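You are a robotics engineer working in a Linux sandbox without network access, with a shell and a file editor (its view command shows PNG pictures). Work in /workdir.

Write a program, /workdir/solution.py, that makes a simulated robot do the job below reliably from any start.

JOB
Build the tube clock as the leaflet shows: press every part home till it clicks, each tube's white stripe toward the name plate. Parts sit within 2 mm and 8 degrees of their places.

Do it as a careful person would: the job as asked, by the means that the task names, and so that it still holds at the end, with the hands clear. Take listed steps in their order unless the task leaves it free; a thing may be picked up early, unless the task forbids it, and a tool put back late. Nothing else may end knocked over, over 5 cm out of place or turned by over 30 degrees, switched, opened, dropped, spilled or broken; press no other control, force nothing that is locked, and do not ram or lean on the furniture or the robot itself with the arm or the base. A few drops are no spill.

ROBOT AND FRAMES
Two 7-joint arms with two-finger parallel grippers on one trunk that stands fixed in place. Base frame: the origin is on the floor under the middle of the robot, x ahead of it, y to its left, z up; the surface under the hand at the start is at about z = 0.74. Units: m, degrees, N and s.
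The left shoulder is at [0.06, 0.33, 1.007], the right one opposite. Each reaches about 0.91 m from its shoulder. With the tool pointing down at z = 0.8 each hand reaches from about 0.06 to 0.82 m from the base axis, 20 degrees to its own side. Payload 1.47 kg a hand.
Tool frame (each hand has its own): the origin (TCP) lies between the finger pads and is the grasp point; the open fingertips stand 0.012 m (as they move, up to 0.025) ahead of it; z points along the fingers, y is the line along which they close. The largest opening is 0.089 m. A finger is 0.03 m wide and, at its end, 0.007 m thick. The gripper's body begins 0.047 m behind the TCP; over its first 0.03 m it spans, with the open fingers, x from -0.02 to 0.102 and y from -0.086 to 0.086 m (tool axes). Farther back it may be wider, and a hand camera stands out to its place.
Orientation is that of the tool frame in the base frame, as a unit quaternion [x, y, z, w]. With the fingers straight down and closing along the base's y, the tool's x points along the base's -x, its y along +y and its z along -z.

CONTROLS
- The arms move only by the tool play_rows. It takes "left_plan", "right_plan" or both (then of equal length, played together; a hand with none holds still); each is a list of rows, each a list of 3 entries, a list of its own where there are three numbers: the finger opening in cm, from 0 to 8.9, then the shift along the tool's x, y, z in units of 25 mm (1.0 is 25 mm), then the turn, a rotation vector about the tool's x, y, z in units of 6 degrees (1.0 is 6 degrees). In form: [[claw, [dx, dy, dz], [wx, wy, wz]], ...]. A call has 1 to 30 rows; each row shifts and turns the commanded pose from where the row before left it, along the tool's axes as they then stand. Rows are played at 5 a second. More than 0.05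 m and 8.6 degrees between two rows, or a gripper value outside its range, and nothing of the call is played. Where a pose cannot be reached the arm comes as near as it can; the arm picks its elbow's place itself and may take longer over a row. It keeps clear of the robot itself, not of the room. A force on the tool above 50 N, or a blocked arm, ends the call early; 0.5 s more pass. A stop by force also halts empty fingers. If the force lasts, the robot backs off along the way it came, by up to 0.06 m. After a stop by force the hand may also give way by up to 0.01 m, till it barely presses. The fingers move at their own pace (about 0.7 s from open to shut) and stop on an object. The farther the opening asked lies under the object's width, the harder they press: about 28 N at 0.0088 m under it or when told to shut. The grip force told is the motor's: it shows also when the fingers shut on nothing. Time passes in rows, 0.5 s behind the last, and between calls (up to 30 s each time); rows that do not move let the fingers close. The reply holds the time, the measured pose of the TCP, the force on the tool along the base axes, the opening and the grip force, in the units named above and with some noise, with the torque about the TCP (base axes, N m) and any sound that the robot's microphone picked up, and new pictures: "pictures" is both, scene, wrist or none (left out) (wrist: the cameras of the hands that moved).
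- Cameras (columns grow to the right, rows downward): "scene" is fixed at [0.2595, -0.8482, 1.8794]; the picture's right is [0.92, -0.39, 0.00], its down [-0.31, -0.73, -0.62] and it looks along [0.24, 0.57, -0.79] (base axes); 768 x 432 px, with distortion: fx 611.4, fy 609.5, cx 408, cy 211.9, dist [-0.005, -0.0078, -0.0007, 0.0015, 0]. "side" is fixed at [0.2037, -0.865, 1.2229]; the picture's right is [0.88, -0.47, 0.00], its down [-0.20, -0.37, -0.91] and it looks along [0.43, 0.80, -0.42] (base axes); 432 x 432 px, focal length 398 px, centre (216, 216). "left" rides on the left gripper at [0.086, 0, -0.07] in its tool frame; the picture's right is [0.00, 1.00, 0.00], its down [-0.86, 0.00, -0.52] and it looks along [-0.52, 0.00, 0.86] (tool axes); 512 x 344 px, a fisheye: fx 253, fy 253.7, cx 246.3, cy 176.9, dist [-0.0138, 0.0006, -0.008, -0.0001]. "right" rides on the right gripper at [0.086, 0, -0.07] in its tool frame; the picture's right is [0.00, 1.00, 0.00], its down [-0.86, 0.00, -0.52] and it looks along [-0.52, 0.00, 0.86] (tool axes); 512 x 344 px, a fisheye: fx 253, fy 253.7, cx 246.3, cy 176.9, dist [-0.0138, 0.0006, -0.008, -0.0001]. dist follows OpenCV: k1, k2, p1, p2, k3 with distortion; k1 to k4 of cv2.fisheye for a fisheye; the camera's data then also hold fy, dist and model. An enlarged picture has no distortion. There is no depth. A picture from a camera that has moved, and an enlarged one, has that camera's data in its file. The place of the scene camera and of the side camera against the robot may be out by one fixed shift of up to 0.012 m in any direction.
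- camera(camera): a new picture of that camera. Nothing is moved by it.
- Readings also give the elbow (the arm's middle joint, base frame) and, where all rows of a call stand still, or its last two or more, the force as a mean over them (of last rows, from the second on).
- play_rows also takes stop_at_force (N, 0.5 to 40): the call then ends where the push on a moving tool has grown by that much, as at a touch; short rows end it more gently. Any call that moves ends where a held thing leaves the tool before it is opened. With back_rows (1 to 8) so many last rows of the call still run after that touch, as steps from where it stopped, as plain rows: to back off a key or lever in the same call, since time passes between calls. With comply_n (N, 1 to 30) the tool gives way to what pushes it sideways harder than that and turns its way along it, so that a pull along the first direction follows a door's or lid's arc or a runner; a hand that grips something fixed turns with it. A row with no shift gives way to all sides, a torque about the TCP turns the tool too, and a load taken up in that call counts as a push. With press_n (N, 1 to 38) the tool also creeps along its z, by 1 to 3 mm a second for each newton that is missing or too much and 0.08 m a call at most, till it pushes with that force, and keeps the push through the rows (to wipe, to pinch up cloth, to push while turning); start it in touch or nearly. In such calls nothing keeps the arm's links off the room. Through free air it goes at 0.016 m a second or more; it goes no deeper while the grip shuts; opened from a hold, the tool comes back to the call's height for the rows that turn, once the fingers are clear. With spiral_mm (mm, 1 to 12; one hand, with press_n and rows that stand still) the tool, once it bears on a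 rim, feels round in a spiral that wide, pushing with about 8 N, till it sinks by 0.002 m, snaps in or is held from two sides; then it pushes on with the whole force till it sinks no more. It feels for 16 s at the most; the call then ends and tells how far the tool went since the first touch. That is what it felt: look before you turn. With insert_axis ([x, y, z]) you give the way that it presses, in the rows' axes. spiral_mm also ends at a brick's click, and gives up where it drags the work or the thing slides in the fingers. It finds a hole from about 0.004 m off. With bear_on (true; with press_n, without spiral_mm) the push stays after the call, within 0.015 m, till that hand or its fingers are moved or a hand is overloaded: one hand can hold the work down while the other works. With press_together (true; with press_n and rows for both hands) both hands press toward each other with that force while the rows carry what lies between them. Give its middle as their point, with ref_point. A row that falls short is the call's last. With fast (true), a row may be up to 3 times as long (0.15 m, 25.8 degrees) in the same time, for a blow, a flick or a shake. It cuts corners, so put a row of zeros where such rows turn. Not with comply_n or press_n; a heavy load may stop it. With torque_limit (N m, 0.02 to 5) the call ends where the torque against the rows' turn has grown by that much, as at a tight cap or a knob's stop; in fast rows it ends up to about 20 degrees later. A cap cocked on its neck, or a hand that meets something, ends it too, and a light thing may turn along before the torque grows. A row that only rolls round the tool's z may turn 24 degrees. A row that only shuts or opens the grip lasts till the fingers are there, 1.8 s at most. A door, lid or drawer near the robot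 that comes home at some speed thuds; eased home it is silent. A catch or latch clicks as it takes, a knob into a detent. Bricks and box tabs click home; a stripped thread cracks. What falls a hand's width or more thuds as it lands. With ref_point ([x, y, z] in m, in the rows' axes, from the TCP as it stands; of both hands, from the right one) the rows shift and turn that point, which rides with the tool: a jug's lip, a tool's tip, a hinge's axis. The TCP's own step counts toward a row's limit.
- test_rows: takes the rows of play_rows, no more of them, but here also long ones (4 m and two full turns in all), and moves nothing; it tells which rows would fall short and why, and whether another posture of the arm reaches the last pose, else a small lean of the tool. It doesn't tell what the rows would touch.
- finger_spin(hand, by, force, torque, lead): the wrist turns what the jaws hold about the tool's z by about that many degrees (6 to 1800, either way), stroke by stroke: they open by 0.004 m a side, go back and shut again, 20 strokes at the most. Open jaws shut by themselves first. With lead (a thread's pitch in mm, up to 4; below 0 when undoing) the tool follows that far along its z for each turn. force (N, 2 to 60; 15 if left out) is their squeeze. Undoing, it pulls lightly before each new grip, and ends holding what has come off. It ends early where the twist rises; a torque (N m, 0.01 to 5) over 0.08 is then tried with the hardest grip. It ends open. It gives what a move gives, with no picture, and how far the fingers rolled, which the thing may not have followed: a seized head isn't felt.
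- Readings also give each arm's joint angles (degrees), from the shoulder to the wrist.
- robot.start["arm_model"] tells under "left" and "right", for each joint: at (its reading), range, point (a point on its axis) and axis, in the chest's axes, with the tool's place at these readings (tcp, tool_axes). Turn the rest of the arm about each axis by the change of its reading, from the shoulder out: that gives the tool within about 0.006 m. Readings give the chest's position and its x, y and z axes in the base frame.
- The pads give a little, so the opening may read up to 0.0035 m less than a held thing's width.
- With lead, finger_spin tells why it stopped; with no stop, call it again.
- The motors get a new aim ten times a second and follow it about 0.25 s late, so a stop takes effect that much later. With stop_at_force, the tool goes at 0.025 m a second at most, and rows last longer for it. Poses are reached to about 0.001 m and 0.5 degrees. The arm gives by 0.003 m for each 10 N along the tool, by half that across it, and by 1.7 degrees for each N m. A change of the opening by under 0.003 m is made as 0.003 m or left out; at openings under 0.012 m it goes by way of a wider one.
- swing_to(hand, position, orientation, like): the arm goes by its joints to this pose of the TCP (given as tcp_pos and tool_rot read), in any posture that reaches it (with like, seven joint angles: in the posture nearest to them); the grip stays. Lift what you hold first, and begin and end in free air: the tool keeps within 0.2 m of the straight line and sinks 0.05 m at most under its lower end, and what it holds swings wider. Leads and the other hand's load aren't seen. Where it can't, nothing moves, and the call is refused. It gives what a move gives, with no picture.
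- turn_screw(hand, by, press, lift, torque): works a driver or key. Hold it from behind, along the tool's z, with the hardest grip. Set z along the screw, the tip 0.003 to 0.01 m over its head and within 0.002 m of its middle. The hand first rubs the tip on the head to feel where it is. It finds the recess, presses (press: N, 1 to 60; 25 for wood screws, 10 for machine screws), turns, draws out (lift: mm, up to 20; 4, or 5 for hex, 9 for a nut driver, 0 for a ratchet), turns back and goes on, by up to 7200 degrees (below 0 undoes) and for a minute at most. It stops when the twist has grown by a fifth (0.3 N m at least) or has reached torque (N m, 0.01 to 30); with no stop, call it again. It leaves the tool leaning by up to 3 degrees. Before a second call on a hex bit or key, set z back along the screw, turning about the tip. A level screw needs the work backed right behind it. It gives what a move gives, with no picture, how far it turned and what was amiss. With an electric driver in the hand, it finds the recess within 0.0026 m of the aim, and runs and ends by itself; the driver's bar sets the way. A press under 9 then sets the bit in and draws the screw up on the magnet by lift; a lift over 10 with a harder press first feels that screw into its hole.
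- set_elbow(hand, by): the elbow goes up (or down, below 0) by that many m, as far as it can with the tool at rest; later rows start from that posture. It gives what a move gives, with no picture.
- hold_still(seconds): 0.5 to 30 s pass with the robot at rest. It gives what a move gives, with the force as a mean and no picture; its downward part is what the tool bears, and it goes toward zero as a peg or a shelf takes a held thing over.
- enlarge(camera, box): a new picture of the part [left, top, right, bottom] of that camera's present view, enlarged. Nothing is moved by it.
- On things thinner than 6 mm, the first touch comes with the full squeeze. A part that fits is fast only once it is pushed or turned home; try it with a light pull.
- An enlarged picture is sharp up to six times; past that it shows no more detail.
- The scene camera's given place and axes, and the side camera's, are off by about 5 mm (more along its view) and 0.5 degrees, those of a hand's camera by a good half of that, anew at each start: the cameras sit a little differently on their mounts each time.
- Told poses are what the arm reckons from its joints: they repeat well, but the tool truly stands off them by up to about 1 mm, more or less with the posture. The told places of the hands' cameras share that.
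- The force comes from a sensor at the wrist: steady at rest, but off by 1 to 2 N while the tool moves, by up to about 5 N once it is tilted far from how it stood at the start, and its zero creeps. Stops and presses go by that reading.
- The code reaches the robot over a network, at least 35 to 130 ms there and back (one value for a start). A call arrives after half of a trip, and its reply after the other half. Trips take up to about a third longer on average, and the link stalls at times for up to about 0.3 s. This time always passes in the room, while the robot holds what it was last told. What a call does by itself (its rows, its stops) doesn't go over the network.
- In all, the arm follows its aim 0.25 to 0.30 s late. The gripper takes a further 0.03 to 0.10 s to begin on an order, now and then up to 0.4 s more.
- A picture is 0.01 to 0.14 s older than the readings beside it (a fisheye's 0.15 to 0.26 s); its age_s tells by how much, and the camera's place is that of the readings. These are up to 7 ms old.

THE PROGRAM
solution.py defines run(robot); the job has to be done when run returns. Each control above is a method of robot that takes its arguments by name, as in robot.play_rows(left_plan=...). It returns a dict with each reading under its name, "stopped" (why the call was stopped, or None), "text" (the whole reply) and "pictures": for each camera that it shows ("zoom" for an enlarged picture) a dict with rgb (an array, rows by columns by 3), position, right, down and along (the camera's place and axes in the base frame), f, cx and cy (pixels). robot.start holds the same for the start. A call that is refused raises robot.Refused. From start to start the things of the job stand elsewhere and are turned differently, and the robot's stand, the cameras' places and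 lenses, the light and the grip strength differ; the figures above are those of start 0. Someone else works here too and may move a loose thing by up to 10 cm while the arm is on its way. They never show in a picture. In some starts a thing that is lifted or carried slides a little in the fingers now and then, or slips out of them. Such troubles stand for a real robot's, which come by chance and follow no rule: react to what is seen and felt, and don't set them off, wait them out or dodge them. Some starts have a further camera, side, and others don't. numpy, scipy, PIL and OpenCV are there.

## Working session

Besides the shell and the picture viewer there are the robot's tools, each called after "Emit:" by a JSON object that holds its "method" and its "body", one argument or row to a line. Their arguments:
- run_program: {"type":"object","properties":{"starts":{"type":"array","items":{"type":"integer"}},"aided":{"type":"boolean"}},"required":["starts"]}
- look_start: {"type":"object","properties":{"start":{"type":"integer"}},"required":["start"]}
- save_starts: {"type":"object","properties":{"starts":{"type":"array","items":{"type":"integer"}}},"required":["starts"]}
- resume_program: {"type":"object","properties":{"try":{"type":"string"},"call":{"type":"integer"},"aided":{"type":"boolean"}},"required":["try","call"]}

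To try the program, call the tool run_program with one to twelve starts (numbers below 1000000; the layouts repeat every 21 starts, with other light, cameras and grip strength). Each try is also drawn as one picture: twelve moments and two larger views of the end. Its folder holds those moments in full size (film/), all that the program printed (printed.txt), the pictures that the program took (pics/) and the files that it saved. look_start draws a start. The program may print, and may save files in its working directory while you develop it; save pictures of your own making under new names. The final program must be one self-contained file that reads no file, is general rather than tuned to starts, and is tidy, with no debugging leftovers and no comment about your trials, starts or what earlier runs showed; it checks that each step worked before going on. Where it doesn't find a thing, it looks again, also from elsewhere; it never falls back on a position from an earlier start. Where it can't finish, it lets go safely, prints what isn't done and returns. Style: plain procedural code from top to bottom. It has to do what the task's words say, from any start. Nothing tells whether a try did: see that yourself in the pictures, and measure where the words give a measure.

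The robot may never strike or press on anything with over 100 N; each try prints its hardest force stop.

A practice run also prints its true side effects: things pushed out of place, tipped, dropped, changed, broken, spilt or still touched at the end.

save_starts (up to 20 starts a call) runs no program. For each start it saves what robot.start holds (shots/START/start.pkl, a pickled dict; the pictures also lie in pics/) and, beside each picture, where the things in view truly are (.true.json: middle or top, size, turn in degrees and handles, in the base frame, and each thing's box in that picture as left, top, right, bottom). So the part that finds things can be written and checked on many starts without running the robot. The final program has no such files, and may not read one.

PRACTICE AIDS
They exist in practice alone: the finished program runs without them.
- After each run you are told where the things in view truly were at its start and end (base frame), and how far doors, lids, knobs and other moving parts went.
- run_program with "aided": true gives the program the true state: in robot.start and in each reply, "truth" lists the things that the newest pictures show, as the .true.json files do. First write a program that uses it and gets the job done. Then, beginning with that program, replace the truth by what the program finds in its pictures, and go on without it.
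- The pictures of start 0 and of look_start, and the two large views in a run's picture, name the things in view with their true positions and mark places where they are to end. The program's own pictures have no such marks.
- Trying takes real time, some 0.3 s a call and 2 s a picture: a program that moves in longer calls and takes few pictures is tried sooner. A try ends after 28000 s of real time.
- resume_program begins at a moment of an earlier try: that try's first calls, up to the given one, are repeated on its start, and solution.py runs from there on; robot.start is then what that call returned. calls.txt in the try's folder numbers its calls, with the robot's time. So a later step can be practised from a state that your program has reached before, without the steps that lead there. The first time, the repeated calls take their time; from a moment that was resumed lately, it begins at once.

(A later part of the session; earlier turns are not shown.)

```bash
cd /workdir; cat src/a_geom.py src/b_model.py src/c_vision.py
```

```text
"""Build the tube clock: four modules, the hood, two knobs, two lamps and six tubes, in the leaflet's order.

The hand cameras survey the table and measure the plinth. Each part is then found, measured from near by, taken,
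carried to its seat and pressed in till it clicks. Whatever goes wrong is a setback: the hands put down what
they hold, the table is surveyed afresh and the work goes on from the part that is next.
"""
from functools import cache
from itertools import islice, product

import cv2
import numpy as np
from scipy.ndimage import map_coordinates
from scipy.spatial import ConvexHull
from scipy.spatial.transform import Rotation

MM = 0.001
TABLE_Z = 0.74
HANDS = ("left", "right")
OTHER = {"left": "right", "right": "left"}
X, Y, Z = np.eye(3)
RANDOM = np.random.default_rng(0)


# ---------------------------------------------------------------- poses

def shift(x=0.0, y=0.0, z=0.0):
    """A pose (4 x 4) that only translates."""
    pose = np.eye(4)
    pose[:3, 3] = x, y, z
    return pose


def spin(axis, degrees):
    """A pose that only turns; the axis may carry a length of its own."""
    pose = np.eye(4)
    pose[:3, :3] = cv2.Rodrigues(np.radians(degrees) * np.asarray(axis, float))[0]
    return pose


def turned_about(point, yaw):
    """A turn about the upright through a point."""
    return shift(*point) @ spin(Z, yaw) @ shift(*-point)


def inverse(pose):
    return np.linalg.inv(pose)


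def place(pose, points):
    return np.asarray(points) @ pose[:3, :3].T + pose[:3, 3]


def turn_vector(pose):
    """The turn of a pose as a rotation vector in degrees."""
    return np.degrees(Rotation.from_matrix(pose[:3, :3]).as_rotvec())


def heading(vector):
    return np.degrees(np.arctan2(vector[1], vector[0]))


def wrap(degrees):
    return (degrees + 180) % 360 - 180


def tilt_of(pose):
    return np.degrees(np.arccos(np.clip(pose[2, 2], -1, 1)))


def apart(a, b):
    """The level distance between two poses."""
    return np.hypot(*(a[:2, 3] - b[:2, 3]))


# ---------------------------------------------------------------- shapes
# A thing is a list of convex solids (colour, corners, traced), lowest first, given in mm
# from the middle of its foot. The outlines of the traced solids serve for measuring.

def block(colour, x, y, z0, z1, half_x, half_y, traced=False):
    corners = [[x + a * half_x, y + b * half_y, z] for z in {z0, z1} for a in (-1, 1) for b in (-1, 1)]
    return colour, np.array(corners) * MM, traced


def lathe(colour, x, y, profile, traced=False):
    """A round solid from its (height, radius) pairs."""
    angles = np.arange(32) * np.pi / 16
    corners = [[x + r * np.cos(a), y + r * np.sin(a), z] for z, r in profile for a in angles]
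    return colour, np.array(corners) * MM, traced


def board(colour, length):
    return [block("black", 0, -9, 0, 6, length / 2 - 3, 1.3), block("black", 0, 9, 0, 6, length / 2 - 6, 1.3),
            block(colour, 0, 0, 6, 7.6, length / 2, 11.5), block(colour, 0, 0, 7.6, 7.6, length / 2, 11.5, True)]


MODULES = {"timer": (-10, 28, "red"), "logic": (-54, 44, "blue"),
           "buzzer": (66, 20, "yellow"), "power": (30, 36, "green")}
TUBE_XS = (-101, -71, -15, 15, 71, 101)
LAMP_XS = (-43, 43)
KNOB_XS = (-108, 108)

SHAPES = {
    "timer": board("red", 28) + [
        block("silver", 10.5, 2, 7.6, 10.8, 1.2, 3.8), lathe("black", -2, 1.8, [(7.6, 9), (13.6, 9)]),
        lathe("black", -2, 1.8, [(13.6, 8.3), (15.6, 8.3)]), lathe("silver", -2, 1.8, [(15.6, 7.9)], True)],
    "logic": board("blue", 44) + [
        block("black", 13, 1.5, 7.6, 9.6, 5, 4.5), block("silver", -7, 1.6, 7.6, 15.6, 12, 8.5),
        block("silver", -7, 1.6, 15.5, 15.5, 11.6, 8.1, True)],
    "buzzer": board("yellow", 20) + [
        lathe("black", 0, 2, [(7.6, 8), (16.5, 8), (17.3, 7.2)], True), lathe("silver", 0, 2, [(17.3, 1.4)], True)],
    "power": board("green", 36) + [
        lathe("navy", 10, 2, [(7.6, 4.4), (18.3, 4.4)], True), block("yellow", -6, 1.5, 7.6, 18.1, 8.3, 8.2, True),
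        block("black", -6, 1.5, 18.5, 18.5, 2.8, 8.3)],
    "hood": [block("smoke", 0, 0, 0, 26.3, 84.3, 20, True)],
    "knob": [lathe("gold", 0, 0, [(0, 10.45)], True), lathe("gold", 0, 0, [(0, 11), (15, 11)]),
             lathe("gold", 0, 0, [(15, 10.45)], True)],
    "lamp": [lathe("brass", 0, 0, [(0, 2.3), (7, 2.3)]), lathe("black", 0, 0, [(6.8, 5.45), (25.3, 5.45)], True),
             lathe("orange", 0, 0, [(25.3, 4), (38.7, 4), (40.7, 3.46), (42.2, 2), (42.7, 0.5)], True)],
    "tube": [lathe("black", 0, 0, [(0, 6), (7.5, 6)]), lathe("black", 0, 0, [(7.6, 10.9), (16.3, 10.9)], True),
             lathe("glass", 0, 0, [(17, 9.3), (54, 9.3), (59, 5)]), lathe("beige", 0, 0, [(49, 7.6)], True)],
    "plinth": [block("brown", 0, 0, 0, 22, 129.5, 57), block("black", 0, 0, 23.6, 23.6, 124, 51.5)]
    + [block(colour, x, 27, 23.6, 23.6, length / 2 + 1, 14) for x, length, colour in MODULES.values()]
    + [block("white", x, y, 29.8, 29.8, length / 2 - short, 3.06, True)
       for x, length, _ in MODULES.values() for y, short in ((18, 1.28), (36, 4.28))]
    + [lathe("white", x, -26, [(30.2, 12 if x in TUBE_XS else 6)], True) for x in TUBE_XS + LAMP_XS],
}


def tip_reach(gap):
    """How far the fingertips stand ahead of the TCP at an opening."""
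    return np.sqrt(0.055 ** 2 - ((gap - 0.019) / 2) ** 2) - 0.0296


def hand_solids(gap):
    """The gripper in its tool frame: both fingers with their knuckles, then palm, wrist and cameras."""
    half, tip = gap / 2 / MM, tip_reach(gap) / MM
    solids = []
    for side in (-1, 1):
        solids += [block("hand", 0, side * (half + 3.5), tip - 12, tip, 15, 3.5),
                   block("hand", 0, side * (half + 7), tip - 47, tip - 12, 15.5, 7),
                   block("hand", 0, side * (34 + 0.7 * half), -70, tip - 47, 13, 24)]
    return solids + [block("hand", 0, 0, -90, -47, 24, 52), block("hand", 0, 0, -260, -90, 42, 50),
                     block("hand", 88, 0, -100, -60, 18, 15), block("hand", -48, 0, -125, -80, 14, 17)]


# ---------------------------------------------------------------- pictures

def project(picture, points):
    """The pixels at which points of the base frame show."""
    local = place(inverse(picture["pose"]), points)
    x, y, z = local[..., 0], local[..., 1], local[..., 2]
    if picture.get("model") == "fisheye":
        radius = np.maximum(np.hypot(x, y), 1e-9)
        angle = np.arctan2(radius, z)
        scale = angle * np.polyval(np.r_[picture["dist"][::-1], 1], angle ** 2) / radius
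    else:
        scale = 1 / np.maximum(z, 1e-3)
    return np.stack([picture["cx"] + picture["f"] * x * scale,
                     picture["cy"] + picture.get("fy", picture["f"]) * y * scale], -1)


def camera_pose(picture):
    pose = shift(*picture["position"])
    pose[:3, :3] = np.array([picture["right"], picture["down"], picture["along"]]).T
    return pose


def remount(picture, correction):
    """The picture with its camera set right on its mount."""
    mount = picture["mount"] @ correction
    return dict(picture, mount=mount, pose=mount @ inverse(picture["mount"]) @ picture["pose"])


def draw_solids(picture, solids, pose, size):
    """A map of which solid (counted from 1) shows at each pixel."""
    labels = np.zeros(size, np.uint8)
    from_below = (picture["pose"] - pose)[:3, 3] @ pose[:3, 2] < 0
    for number, (_, corners, _) in sorted(enumerate(solids, 1), reverse=bool(from_below)):
        hull = cv2.convexHull(project(picture, place(pose, corners)).astype(np.float32))
        cv2.fillConvexPoly(labels, np.round(hull * 16).astype(np.int32), number, shift=4)
    return labels


def outline(picture, corners, pose):
    """Points along a solid's outline as the camera sees it, with their outward directions."""
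    pixels = project(picture, place(pose, corners))
    order = cv2.convexHull(pixels.astype(np.float32), returnPoints=False).ravel()
    ring = np.r_[order, order[0]]
    run = np.r_[0, np.cumsum(np.linalg.norm(np.diff(corners[ring], axis=0), axis=1))]
    steps = np.linspace(0, run[-1], int(np.clip(run[-1] / (2 * MM), 16, 80)), endpoint=False) + 0.3 * MM
    points = np.stack([np.interp(steps, run, corners[ring, k]) for k in range(3)], 1)
    along = np.diff(pixels[ring], axis=0)[np.searchsorted(run, steps).clip(1, len(order)) - 1]
    return points, along[:, ::-1] * [1, -1] / np.maximum(np.linalg.norm(along, axis=1), 1e-9)[:, None]


def sample(image, pixels, order=1):
    """An image's values at pixels; 0 outside it."""
    return map_coordinates(image, [pixels[..., 1], pixels[..., 0]], order=order)


def trace_edges(picture, solids, pose, reach):
    """Find a thing's outlines within reach (m) of where the pose puts them.

    Gives the model's points, the pixels found for them, the outward directions, the pixels
    per metre and the edges' contrast."""
    labels = draw_solids(picture, solids, pose, picture["free"].shape)
    found = [(np.zeros((0, 3)), np.zeros((0, 2)), np.zeros((0, 2)), np.zeros(0), np.zeros(0))]
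    for number, (colour, corners, traced) in enumerate(solids, 1):
        if not traced:
            continue
        points, normals = outline(picture, corners, pose)
        pixels = project(picture, place(pose, points))
        scale = picture["f"] / np.linalg.norm(place(pose, corners.mean(0)) - picture["pose"][:3, 3])
        steps = np.arange(-1, 1.001, 0.5 / max(2.5, round(reach * scale))) * max(2.5, round(reach * scale))
        lines = pixels[:, None] + steps[:, None] * normals[:, None]
        seen = (sample(labels, pixels - 2 * normals, 0) == number) & (sample(labels, pixels + 2 * normals, 0) < number)
        seen &= sample(picture["free"], lines, 0).all(1)
        if not seen.any():
            continue
        points, normals, pixels, lines = points[seen], normals[seen], pixels[seen], lines[seen]
        across = normals[:, None, ::-1] * [1.5, -1.5]
        profiles = np.stack([sum(sample(layer, lines + k * across) for k in (-1, 0, 1)) / 3
                             for layer in picture["layers"]], -1)
        rim = np.stack([sample(layer, pixels - max(3, reach * scale / 2) * normals) for layer in picture["layers"]], -1)
        unlike = np.linalg.norm(profiles - (255 if colour == "white" else np.median(rim, 0)), axis=-1)
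        rise = unlike[:, 2:] - unlike[:, :-2]
        rows, peak = np.arange(len(rise)), rise[:, 1:-1].argmax(1) + 1
        before, top, after = (rise[rows, peak + k] for k in (-1, 0, 1))
        offset = steps[peak + 1] + 0.25 * (before - after) / np.minimum(before - 2 * top + after, -1e-6)
        contrast = top * (top >= before) * (top >= after)
        found.append((points, pixels + offset[:, None] * normals, normals, np.full(len(points), scale), contrast))
    return [np.concatenate(column) for column in zip(*found)]


def nudge(values):
    """A small motion from three shifts (mm) and three turns (degrees)."""
    return shift(*np.asarray(values[:3]) * MM) @ spin(values[3:6], 1)


def fit_pose(pictures, solids, pose, slack, reach=3.0, mount_slack=1e-3):
    """Refine a pose by a thing's outlines.

    slack tells how far it may be off in its own axes (three times mm, three times degrees).
    Gives the pose, the share of the outline that agrees and the correction of the camera."""
    slack = np.r_[np.maximum(slack, 1e-3), np.ones(6) * mount_slack]
    values, share = np.zeros(12), 0.0

    def corrected(values):
        return pose @ nudge(values[:6] * slack[:6]), [remount(p, nudge(values[6:] * slack[6:])) for p in pictures]

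    def misses(values):
        now, views = corrected(values)
        return np.concatenate([((project(view, place(now, points)) - pixels) * normals).sum(1) / scale / MM
                               for view, (points, pixels, normals, scale, _) in zip(views, edges)])

    for step in reach, max(0.6 * reach, 0.8), max(0.3 * reach, 0.8), 0.8, 0.6:
        now, views = corrected(values)
        edges = [trace_edges(view, solids, now, step * MM) for view in views]
        weight = np.clip((np.concatenate([edge[4] for edge in edges]) - 1) / 3, 0, 1)
        if weight.sum() < 8:
            return pose, 0.0, np.eye(4)
        miss = misses(values)
        slopes = np.stack([(misses(values + 0.01 * unit) - miss) / 0.01 for unit in np.eye(12)], 1)
        change = np.zeros(12)
        for width in np.geomspace(step, 0.25 * step, 8):
            trust = weight / (1 + ((miss + slopes @ change) / width) ** 2) ** 2 / (3 * width) ** 2
            change = -np.linalg.solve(slopes.T * trust @ slopes + np.eye(12), slopes.T * trust @ miss + values)
        values = values + change
        share = np.mean((np.abs(miss + slopes @ change) < 0.35) & (weight > 0.3))
    return corrected(values)[0], share, nudge(values[6:] * slack[6:])


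def edge_map(picture):
    """Each pixel's edge as a complex number: its size tells how clear it is, its angle is twice its direction."""
    smooth = [cv2.GaussianBlur(np.sqrt(layer), (0, 0), 1) for layer in picture["layers"]]
    slopes = [np.dstack(np.gradient(layer)) @ [1j, 1] for layer in smooth]
    energy = cv2.GaussianBlur(np.sum(np.abs(slopes) ** 2, 0), (0, 0), 4)
    return np.sum(np.square(slopes), 0) / (energy + 15 * np.median(energy) + 1e-6)


def learn_marks(picture, solids, pose):
    """The edges that an enlarged picture shows on a thing: their places in its frame and their directions."""
    edges, camera = edge_map(picture), inverse(pose) @ picture["pose"]
    rows, columns = np.nonzero((np.abs(edges) > 0.6) & (picture["free"] > 0))
    rays = np.stack([columns - picture["cx"], rows - picture["cy"], 0 * rows + picture["f"]], 1) @ camera[:3, :3].T
    rays /= np.linalg.norm(rays, axis=1)[:, None]
    depth = np.full(len(rays), np.inf)
    for colour, corners, _ in solids:
        faces = ConvexHull(np.r_[corners, corners - 0.2 * MM * Z]).equations
        slant = rays @ faces[:, :3].T
        crossing = (0.5 * MM - faces @ camera[:, 3]) / slant
        enter, leave = np.where(slant < 0, crossing, 0).max(1), np.where(slant > 0, crossing, 1).min(1)
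        # What shows through glass is not part of the thing, and of the smoked hood only the rim is.
        hit = (enter < leave) & (leave - enter < {"glass": 0, "smoke": 4 * MM}.get(colour, 1))
        depth[hit] = np.minimum(depth, enter + 0.6 * MM)[hit]
    kept = np.nonzero(depth < np.inf)[0]
    kept = kept[::len(kept) // 700 + 1]
    return camera[:3, 3] + depth[kept, None] * rays[kept], np.angle(edges[rows[kept], columns[kept]])


def follow_marks(picture, points, angles, frame, spread):
    """How marks have moved in a frame, as for nudge; spread tells what to expect. Also gives how clear they are."""
    edges, middle, scatter = edge_map(picture), np.zeros(6), np.diag(np.square(spread))
    for blur in 5, 4, 3, 2, 1.5, 1, 1, 1, 0.7, 0.7, 0.7, 0.7:
        tries = RANDOM.multivariate_normal(middle, scatter, 500)
        turns = Rotation.from_rotvec(np.radians(tries[:, 3:])).as_matrix()
        moved = points @ turns.transpose(0, 2, 1) + tries[:, None, :3] * MM
        pixels = project(picture, place(frame, moved)).astype(np.float32)
        scores = sum(cv2.remap(cv2.GaussianBlur(part, (0, 0), blur), pixels, None, cv2.INTER_LINEAR) @ wave / len(wave)
                     for part, wave in ((edges.real, np.cos(angles)), (edges.imag, np.sin(angles))))
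        best = tries[np.argsort(0.003 * abs(scores.max()) * np.square(tries / spread).sum(1) - scores)[:40]]
        middle, scatter = best.mean(0), 1.5 * np.cov(best.T)
    return middle, scores.max()
```

```bash
cd /workdir; cat src/d_find.py src/e_motion.py
```

```text
# ---------------------------------------------------------------- finding things

# Red over green, blue over green and brightness, as logarithms against the table: middle and spread.
COLOURS = {
    "table": ((0, 0, 0), (0.035, 0.03, 0.25)), "wood": ((0.5, -0.58, 0.2), (0.05, 0.07, 0.2)),
    "black": ((0.16, -0.1, -0.95), (0.12, 0.1, 0.33)), "brown": ((0.42, -0.26, -0.48), (0.1, 0.09, 0.22)),
    "red": ((1, -0.22, -0.7), (0.33, 0.08, 0.4)), "blue": ((-0.08, 0.27, -0.55), (0.18, 0.13, 0.25)),
    "yellow": ((0.42, -0.95, 0), (0.08, 0.38, 0.3)), "green": ((-0.3, -0.55, -0.42), (0.27, 0.16, 0.22)),
    "brass": ((0.46, -0.9, 0.1), (0.05, 0.14, 0.35)), "shade": ((0.25, -0.45, -0.45), (0.14, 0.2, 0.25)),
    "orange": ((0.8, -0.6, -0.4), (0.15, 0.22, 0.28)), "navy": ((0.13, 0.03, -0.86), (0.1, 0.18, 0.3)),
    "silver": ((0.27, -0.22, 0.45), (0.05, 0.05, 0.4)), "white": ((0.28, -0.24, 0.25), (0.05, 0.05, 0.5)),
    "beige": ((0.28, -0.25, 0.1), (0.05, 0.05, 0.22)), "smoke": ((0.23, -0.14, -0.17), (0.04, 0.04, 0.15)),
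    "glass": ((0.14, -0.09, -0.21), (0.09, 0.08, 0.3)), "gleam": ((0.29, -0.62, 0.6), (0.05, 0.1, 0.2)),
}
# Two more layers of evidence follow these: for brass in any light, and for the table or a wooden rack.
LAYER = {colour: number for number, colour in enumerate([*COLOURS, "gold", "ground"])}

# The colours that give a thing away, each with the height (mm) at which it shows on an upright thing.
# The first shows however the thing lies.
KEYS = {"timer": {"red": 8}, "logic": {"blue": 8, "silver": 15}, "buzzer": {"yellow": 8, "black": 16},
        "power": {"green": 8, "yellow": 17}, "hood": {"smoke": 26}, "knob": {"brass": 14},
        "lamp": {"orange": 34}, "tube": {"black": 12, "beige": 50}, "plinth": {"black": 24}}
ROUND = ("knob", "lamp", "tube")
# The turns by which a thing may have tipped over, each with how far (mm) it is then off the table.
TIPS = {"lamp": [(90 * Y, 0), (45 * Y, 7)], "tube": [(88 * Y, 0)], "knob": [(90 * Y, 0)],
        "hood": [(90 * X, 0)],
        **dict.fromkeys(MODULES, [(180 * X, 0), (120 * X, 0), (-100 * X, 0), (108 * Y, 0), (-108 * Y, 0)])}

# Maps of the table have a value for each of these points.
CELL = 2 * MM
GRID = np.dstack(np.meshgrid(np.arange(0.25, 1.05, CELL), np.arange(-0.75, 0.8, CELL), [TABLE_Z], indexing="ij"))
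FLAT = np.zeros(GRID.shape[:2], np.float32)


def cell_of(points):
    """Row and column of points in the maps of the table."""
    cells = np.round((np.asarray(points)[..., :2] - GRID[0, 0, :2]) / CELL).astype(int)
    return tuple(np.moveaxis(cells.clip(0, np.array(GRID.shape[:2]) - 1), -1, 0))


def table_colour(layers):
    """The colour of a picture's bluish part, which is the table wherever that is in view."""
    red, _, blue = layers
    bluish = blue >= min(1.25, np.quantile(blue / (red + 2), 0.9)) * (red + 2)
    return np.array([np.median(layer[bluish]) + 1 for layer in layers])


def weigh_colours(picture, thinning=1):
    """The picture, with every so many pixels kept, and how strongly each speaks for each colour."""
    picture = dict(picture, **{key: picture[key] / thinning for key in ("f", "fy", "cx", "cy") if key in picture})
    picture["free"] = picture["free"][::thinning, ::thinning]
    picture["layers"] = [layer[::thinning, ::thinning] for layer in picture["layers"]]
    logs = [np.log(layer / float(level) + 0.1) for layer, level in zip(picture["layers"], picture["table"])]
    features = logs[0] - logs[1], logs[2] - logs[1], logs[1]
    density = np.stack([(1 + sum(((feature - m) / s) ** 2 for feature, m, s in zip(features, middle, spread)) / 6) ** -4
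                        / float(np.prod(spread)) for middle, spread in COLOURS.values()])
    others = density[1:].mean(0) + 2
    evidence = np.log(density / (0.5 * density[0] + others)).clip(-1.5, 1.5)
    evidence[0] = np.log(density[0] / others).clip(-2, 0.7)
    gold = evidence[[LAYER["brass"], LAYER["shade"], LAYER["gleam"]]].max(0)
    ground = np.maximum(evidence[0], evidence[LAYER["wood"]].clip(-2, 0.4))
    return dict(picture, evidence=(np.r_[evidence, [gold, ground]] * picture["free"]).astype(np.float16), relief=FLAT)


def table_map(pictures, colour, height):
    """How strongly the pictures speak for a colour at a height (mm) over each cell of the table."""
    total, weight = -0.3, 0.3
    for picture in pictures:
        pixels = np.array([project(picture, row + np.outer(relief + height * MM, Z))
                           for row, relief in zip(GRID, picture["relief"])], np.float32)
        evidence, free = (cv2.remap(layer.astype(np.float32), pixels, None, cv2.INTER_LINEAR)
                          for layer in (picture["evidence"][LAYER[colour]], picture["free"]))
        nearness = (0.4 / np.linalg.norm(GRID - picture["pose"][:3, 3], axis=-1)) ** 2
        total, weight = total + nearness * evidence, weight + nearness * free
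    return total / weight


def corners_of(solids, pose):
    return place(pose, np.concatenate([corners for _, corners, _ in solids]))


def middle_of(solids, pose):
    corners = corners_of(solids, np.eye(4))
    return place(pose, (corners.min(0) + corners.max(0)) / 2)


def lowest(solids, pose):
    return corners_of(solids, pose)[:, 2].min()


def resting(solids, turn, spot):
    """The pose of a thing that is turned so and rests with its middle over the spot."""
    x, y, _ = spot - middle_of(solids, turn)
    return shift(x, y, spot[2] - lowest(solids, turn)) @ turn


def agreement(pictures, solids, pose, shifts):
    """For each shift of the pose, how well the thing's colours and the bare ground round it match the pictures."""
    middle, total, weight = middle_of(solids, pose), 0, 1e-9
    layers = np.array([LAYER["ground"]] + [LAYER[colour] for colour, _, _ in solids])
    for picture in pictures:
        scale = picture["f"] / np.linalg.norm(middle - picture["pose"][:3, 3])
        rim = int(3 * MM * scale + 1.5)
        pixels = project(picture, corners_of(solids, pose))
        corner, size = pixels.min(0).astype(int) - rim, np.ptp(pixels, axis=0).astype(int) + 2 * rim + 2
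        labels = draw_solids(dict(picture, cx=picture["cx"] - corner[0], cy=picture["cy"] - corner[1]),
                             solids, pose, size[::-1])
        rows, columns = np.nonzero(cv2.dilate(labels, np.ones((2 * rim + 1,) * 2, np.uint8)))
        chosen = np.linspace(0, len(rows) - 1, min(len(rows), 250 + 50 * len(solids))).astype(int)
        rows, columns = rows[chosen], columns[chosen]
        moves = np.round(project(picture, middle + shifts) - project(picture, middle)).astype(int) + corner
        at = tuple((moves[:, k, None] + index).clip(0, limit - 1)
                   for k, index, limit in zip((1, 0), (rows, columns), picture["free"].shape))
        labels = labels[rows, columns]
        share = np.where(labels > 0, 1 / max(1, np.sum(labels > 0)), 0.5 / max(1, np.sum(labels == 0)))
        seen = picture["free"][at] @ (share * (labels > 0))
        total = total + scale * (seen * (picture["evidence"][(layers[labels],) + at] @ share) - 0.1 * (1 - seen))
        weight = weight + scale * (0.9 * seen + 0.1)
    return total / weight


def rank(pictures, solids, poses, radius):
    """Each pose shifted, within a radius, to where it matches the pictures best; with its score, the best first."""
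    steps = np.linspace(-radius, radius, 2 * int(min(radius / (1.5 * MM), 6)) + 1)
    shifts = np.stack(np.meshgrid(steps, steps, [0]), -1).reshape(-1, 3)
    found = []
    for pose in poses:
        scores = agreement(pictures, solids, pose, shifts) - (0.15 if tilt_of(pose) > 5 else 0)
        found.append((scores.max(), shift(*shifts[scores.argmax()]) @ pose))
    return sorted(found, key=lambda entry: -entry[0])


def match(pictures, solids, poses, radius):
    """The best score and pose of a thing that is within a radius, and a few degrees of yaw, of one of the poses."""
    score, pose = rank(pictures, solids, poses, radius)[0]
    for yaw_step in 4, 1.5:
        radius = max(radius / 3, 1.6 * MM)
        poses = [turned_about(middle_of(solids, pose), k * yaw_step) @ pose for k in (0, -1, 1, -2, 2)]
        score, pose = rank(pictures, solids, poses, radius)[0]
    return score, pose


def match_freely(pictures, solids, pose):
    """Like match, for a thing that may lie askew on something else. It takes pictures from two sides."""
    ray = middle_of(solids, pose) - pictures[-1]["pose"][:3, 3]
    turn, shifts, best = np.eye(4), np.outer(np.linspace(-0.06, 0.06, 61), ray / np.linalg.norm(ray)), -np.inf
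    for spread in np.geomspace(1, 0.15, 150):
        scores = np.mean([agreement([picture], solids, turn @ pose, shifts) for picture in pictures], 0)
        if scores.max() > best:
            best, pose = scores.max(), shift(*shifts[scores.argmax()]) @ turn @ pose
        middle = middle_of(solids, pose)
        turn = shift(*middle) @ spin(RANDOM.normal(size=3), 15 * spread) @ shift(*-middle)
        shifts = RANDOM.normal(size=(60, 3)) * 3 * MM * spread
    return best, shift(z=max(0, TABLE_Z - lowest(solids, pose))) @ pose


def ways_to_rest(kind, spot, fallen):
    """The poses in which a thing may be found at a spot: upright and, if asked for, fallen over."""
    return [shift(z=height * MM) @ resting(SHAPES[kind], spin(Z, yaw) @ spin(tip, 1), spot)
            for tip, height in [(0 * Y, 0)] + (TIPS[kind] if fallen else [])
            for yaw in ([0] if kind in ROUND and tip[1] % 180 == 0 else range(0, 360, 15))]


def candidates(pictures, kind, allowed, count):
    """The places at which a kind's colours show best, with bare ground round them."""
    sizes = np.ptp(corners_of(SHAPES[kind], np.eye(4)), axis=0)
    upright = np.mean([table_map(pictures, colour, height) for colour, height in KEYS[kind].items()], 0)
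    fallen, bare = table_map(pictures, next(iter(KEYS[kind])), 8), 0.6 * table_map(pictures, "ground", 8)
    blur = 0.25 * sizes[:2].min() / CELL
    strength = np.max([cv2.GaussianBlur(colours - bare, (0, 0), blur)
                       + cv2.GaussianBlur(1.7 * bare - colours, (0, 0), 5 * blur) for colours in (upright, fallen)], 0)
    strength[~allowed] = -np.inf
    spots = []
    for _ in range(count):
        cell = np.unravel_index(strength.argmax(), strength.shape)
        spots.append(GRID[cell] + pictures[0]["relief"][cell] * Z)
        strength[np.linalg.norm((GRID - spots[-1])[..., :2], axis=-1) < max(0.5 * sizes.max(), 0.025)] = -np.inf
    return spots


def best_views(pictures, spot):
    """The three nearest pictures that show a spot."""
    seeing = [picture for picture in pictures if sample(picture["free"], project(picture, spot[None]), 0)[0]]
    return sorted(seeing, key=lambda picture: np.linalg.norm(picture["pose"][:3, 3] - spot))[:3]


def search(pictures, kind, solids, allowed, count, fallen=False):
    """The likeliest poses of things of a kind, each with its score, the best first."""
    radius = {"plinth": 0.06, "hood": 0.05}.get(kind, 0.015)
    found = [match(best_views(pictures, spot), solids, ways_to_rest(kind, spot, fallen), radius)
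             for spot in candidates(pictures, kind, allowed, count) if best_views(pictures, spot)]
    return sorted(found, key=lambda entry: -entry[0])


def stripe_heading(picture, pose):
    """Which way a standing tube's white stripe faces, or None if the picture does not show it."""
    angles = heading(picture["pose"][:3, 3] - pose[:3, 3]) + np.arange(-84, 85)
    ring = 11 * MM * np.stack([np.cos(np.radians(angles)), np.sin(np.radians(angles)), 0 * angles], 1)
    pixels = project(picture, pose[:3, 3] + ring[:, None] + np.outer(np.arange(10, 14.1, 0.5) * MM, Z))
    light = np.median(np.log(sample(np.min(picture["layers"], 0), pixels) + 8), 1)
    sums = np.convolve(light, np.ones(8) / 8, "valid")
    contrast = np.minimum(sums[12:-20], sums[20:-12]) - np.maximum(sums[:-32], sums[32:])
    if contrast.max() < 0.5:
        return None
    near = np.abs(np.arange(len(light)) - contrast.argmax() - 19.5) < 16
    whiteness = (light[near] - light[near].min()) / np.ptp(light[near])
    return np.average(angles[near], weights=np.clip(whiteness - 0.35, 0, 0.3))


def knob_by_bore(pictures, pose):
    """A knob's pose, end for end as the dark bore in its foot tells, judged by the end that shows best."""
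    ends = pose, pose @ shift(z=0.015) @ spin(Y, 180)

    def facing(view):
        camera = place(inverse(ends[view[1]]), view[0]["pose"][:3, 3])
        return -camera[2] / np.linalg.norm(camera)

    picture, end = max(product(pictures, (0, 1)), key=facing)
    middle, ring = (np.median(sample(picture["layers"][1], project(picture, place(ends[end], circle))))
                    for _, circle, _ in (lathe("gold", 0, 0, [(0, radius)]) for radius in (1.5, 7)))
    return ends[end if middle < 0.75 * ring else 1 - end]


# ---------------------------------------------------------------- arms

ARMS = {}
SIDE = {"left": 1, "right": -1}
SWING_Z = 0.95
SWING_RADIUS = 0.64
WRIST = -0.22 * Z
WRIST_UNDERSIDE = 0.045 * np.array(list(product((-1, 0, 1), (-1, 0, 1), [-1])))


class Setback(Exception):
    """A step did not work and has to be tried afresh."""


def take_readings(reply):
    """Keep the newest readings of both arms, and whether the part in a hand was heard to click."""
    for hand, arm in ARMS.items():
        if arm["load"] and "snap" in str(reply.get("heard")):
            arm["load"]["clicked"] = True
        if hand + "_tcp_pos" in reply:
            arm["tool"] = shift(*reply[hand + "_tcp_pos"])
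            arm["tool"][:3, :3] = Rotation.from_quat(reply[hand + "_tool_rot"]).as_matrix()
            arm["gap"] = reply[hand + "_finger_gap"]
            arm["joints"] = np.array(reply[hand + "_joint angles"])
    return reply


def learn_arms(start):
    for hand in HANDS:
        model, chest = start["arm_model"][hand], np.array(start["chest position"])
        rest = shift(*(chest + model["tcp"]))
        rest[:3, :3] = Rotation.from_matrix(np.array(model["tool_axes"]).T).as_matrix()
        axes = np.array(model["axis"])
        ARMS[hand] = {"at": np.array(model["at"]), "range": np.array(model["range"]), "rest": rest,
                      "points": chest + model["point"], "axes": axes / np.linalg.norm(axes, axis=1)[:, None],
                      "opening": start[hand + "_finger_gap"], "lens": start["pictures"][hand], "fix": np.eye(4),
                      "load": None, "parked": False}
    take_readings(start)
    for arm in ARMS.values():
        arm["mount"] = inverse(arm["tool"]) @ camera_pose(arm["lens"])
        arm["aim"] = arm["tool"]


def nearest_hand(point):
    return min(HANDS, key=lambda hand: np.linalg.norm(point - ARMS[hand]["points"][0]))


def arm_chain(hand, joints):
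    """The tool's pose and each joint's point and axis at these joint angles."""
    arm, moved, points, axes = ARMS[hand], np.eye(4), [], []
    for point, axis, angle in zip(arm["points"], arm["axes"], joints - arm["at"]):
        points.append(place(moved, point))
        axes.append(moved[:3, :3] @ axis)
        link = spin(axis, angle)
        link[:3, 3] = point - link[:3, :3] @ point
        moved = moved @ link
    return moved @ arm["rest"], np.array(points), np.array(axes)


def joints_for(hand, tool):
    """Joint angles of the elbow-up posture for a tool pose, or None if it is out of easy reach."""
    arm = ARMS[hand]
    wrist = place(tool, -0.25 * Z) - arm["points"][0]
    joints = np.array([heading(wrist) * arm["axes"][0, 2], 20, 0, 90, 0, 70, 0])
    now, _, axes = arm_chain(hand, joints)
    joints[6] = heading([now[:3, 0] @ tool[:3, 0], np.cross(now[:3, 0], tool[:3, 0]) @ axes[6]])
    low, high = arm["range"][:, 0] + 10, arm["range"][:, 1] - 10
    ease = np.array([1, 1, 0.35, 1, 0.6, 1, 1])
    for _ in range(25):
        now, points, axes = arm_chain(hand, joints)
        miss = np.r_[tool[:3, 3] - now[:3, 3], 0.25 * cv2.Rodrigues(tool[:3, :3] @ now[:3, :3].T)[0].ravel()]
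        if np.linalg.norm(miss) < 0.3 * MM:
            joints[6] = wrap(joints[6])
            return joints if np.all((low < joints) & (joints < high)) else None
        jacobian = np.vstack([np.cross(axes, now[:3, 3] - points).T, 0.25 * axes.T]) * ease
        change = np.degrees(jacobian.T @ np.linalg.solve(jacobian @ jacobian.T + 2e-4 * np.eye(6), miss)) * ease
        joints = joints + change * min(1, 25 / np.abs(change).max())
    return None


def tool_down(yaw, lean=0.0):
    """The tool pointing down with its camera toward yaw, leaning so that the camera rises."""
    return spin(Z, yaw) @ spin(Y, -lean) @ spin(X, 180)


def raised(pose, height):
    return shift(z=height) @ pose


def drawn_in(hand, tool, point, radius):
    """A tool pose moved level toward the shoulder till a point of its frame is within a radius of it."""
    outward = (place(tool, point) - ARMS[hand]["points"][0])[:2]
    return shift(*outward * min(0, radius / np.linalg.norm(outward) - 1)) @ tool


def overhead(hand, tool):
    """The pose over a tool pose from which the arm swings clear of everything."""
    return drawn_in(hand, raised(tool, max(0, SWING_Z - tool[2, 3])), np.zeros(3), SWING_RADIUS)


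def check_load(hand):
    arm = ARMS[hand]
    if arm["load"] and not arm["load"]["clicked"] and arm["gap"] < arm["load"]["width"] - 3.5 * MM:
        raise Setback(f"the {arm['load']['kind']} slipped")


def play(robot, hand, poses, **options):
    """Lead the tool through poses, one a row. Unless the options ask for one, a stop is a setback."""
    arm, rows = ARMS[hand], []
    for pose in poses:
        step, arm["aim"] = inverse(arm["aim"]) @ pose, pose
        rows.append([arm["opening"] * 100, (step[:3, 3] / 0.025).tolist(), (turn_vector(step) / 6).tolist()])
    for first in range(0, len(rows), 30):
        reply = take_readings(robot.play_rows(**{hand + "_plan": rows[first:first + 30]}, **options))
        if reply["stopped"]:
            break
    short = np.linalg.norm(arm["aim"][:3, 3] - arm["tool"][:3, 3])
    if reply["stopped"] or short > 5 * MM or "press_n" in options:
        arm["aim"] = arm["tool"]
    check_load(hand)
    if not options and (reply["stopped"] or short > 12 * MM):
        raise Setback(f"the {hand} arm was held up: {reply['stopped'] or 'it fell short'}")
    return reply


def stay(robot, hand, rows, **options):
    return play(robot, hand, [ARMS[hand]["aim"]] * rows, **options)


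def move_straight(robot, hand, goal, pace=0.035, **options):
    """Move the tool along a line, by pace (m) a row."""
    start = ARMS[hand]["aim"]
    way, turn = goal[:3, 3] - start[:3, 3], turn_vector(inverse(start) @ goal)
    count = int(max(np.linalg.norm(way) / pace, np.linalg.norm(turn) / 8)) + 1
    poses = [shift(*way * k / count) @ start @ spin(turn, k / count) for k in range(1, count + 1)]
    return play(robot, hand, poses, **options)


def set_opening(robot, hand, opening):
    ARMS[hand]["opening"] = float(np.clip(opening, 0, 0.089))
    return stay(robot, hand, 2)


def joint_path(hand, goal):
    """Poses on a straight line to a goal, along which the tool turns as the joints would turn it."""
    arm, joints, path = ARMS[hand], joints_for(hand, goal), []
    if joints is None:
        raise Setback("a pose is out of reach")
    way, turning = (goal - arm["aim"])[:3, 3], joints - arm["joints"]
    for share in np.linspace(0, 1, int(max(np.linalg.norm(way) / 0.03, np.abs(turning).sum() / 7)) + 2):
        path.append(arm_chain(hand, arm["joints"] + share * turning)[0])
        path[-1][:3, 3] = arm["aim"][:3, 3] + share * way
    return path


def swing(robot, hand, goal):
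    """Take the tool to a pose in free air, by way of the poses overhead."""
    arm, over = ARMS[hand], overhead(hand, goal)
    if not np.allclose(overhead(hand, arm["aim"]), arm["aim"], atol=2 * MM):
        move_straight(robot, hand, overhead(hand, arm["aim"]))
    path = joint_path(hand, over)
    try:
        reply = take_readings(robot.swing_to(
            hand=hand, position=over[:3, 3].tolist(), orientation=Rotation.from_matrix(over[:3, :3]).as_quat().tolist(),
            like=joints_for(hand, over).tolist()))
    except robot.Refused:
        reply = play(robot, hand, path + [over])
    arm["aim"] = arm["tool"] if reply["stopped"] else over
    check_load(hand)
    if reply["stopped"]:
        raise Setback(f"the {hand} arm was held up: {reply['stopped']}")
    if not np.allclose(over, goal):
        move_straight(robot, hand, goal)


def park(robot, hand):
    if not ARMS[hand]["parked"]:
        swing(robot, hand, shift(0.28, 0.5 * SIDE[hand], 1.03) @ tool_down(35 * SIDE[hand]))
        ARMS[hand]["parked"] = True


def travel(robot, hand, goal):
    """Swing one arm to a pose, with the other out of its way."""
    park(robot, OTHER[hand])
    ARMS[hand]["parked"] = False
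    swing(robot, hand, goal)


def prepare(hand, picture):
    """Add to a hand camera's picture its pose, smoothed layers, the table's colour and where the hand hides nothing."""
    arm, wide = ARMS[hand], picture.get("model") == "fisheye"
    mount = arm["tool"] @ arm["mount"]
    picture = remount(dict(picture, pose=camera_pose(dict(picture, position=mount[:3, 3])), mount=mount), arm["fix"])
    free = draw_solids(picture, hand_solids(arm["gap"])[:7], arm["tool"], picture["rgb"].shape[:2]) == 0
    if wide:
        rows, columns = np.indices(free.shape)
        free &= np.hypot(columns - picture["cx"], rows - picture["cy"]) < picture["f"]
    picture["free"] = cv2.erode(free.astype(np.uint8), np.ones((15, 15), np.uint8), borderValue=0)
    picture["layers"] = cv2.split(cv2.GaussianBlur(picture["rgb"].astype(np.float32), (0, 0), 0.8))
    colour = table_colour(picture["layers"])
    if wide:
        arm["table"] = colour
    # A close-up may show no table at all; then the colour from this camera's last wide view holds.
    return dict(picture, table=colour if np.ptp(np.log(colour / arm["table"])) < 0.12 else arm["table"])


def wide_view(robot, hand):
    take_readings(robot.hold_still(seconds=0.5))
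    return prepare(hand, robot.camera(camera=hand)["pictures"][hand])


def close_up(robot, hand, points, margin=0.012):
    """An enlarged picture around points of the base frame."""
    arm = ARMS[hand]
    take_readings(robot.hold_still(seconds=0.5))
    lens = dict(arm["lens"], pose=arm["tool"] @ arm["mount"])
    pixels = project(lens, points)
    distance = np.linalg.norm(np.mean(points, 0) - lens["pose"][:3, 3])
    size = np.array(lens["rgb"].shape[1::-1])
    half = np.clip(np.ptp(pixels, axis=0).max() / 2 + margin * lens["f"] / distance, 43, 150)
    middle = np.clip((pixels.min(0) + pixels.max(0)) / 2, half, size - half)
    box = np.r_[middle - half, middle + half].astype(int).tolist()
    return prepare(hand, robot.enlarge(camera=hand, box=box)["pictures"]["zoom"])
```

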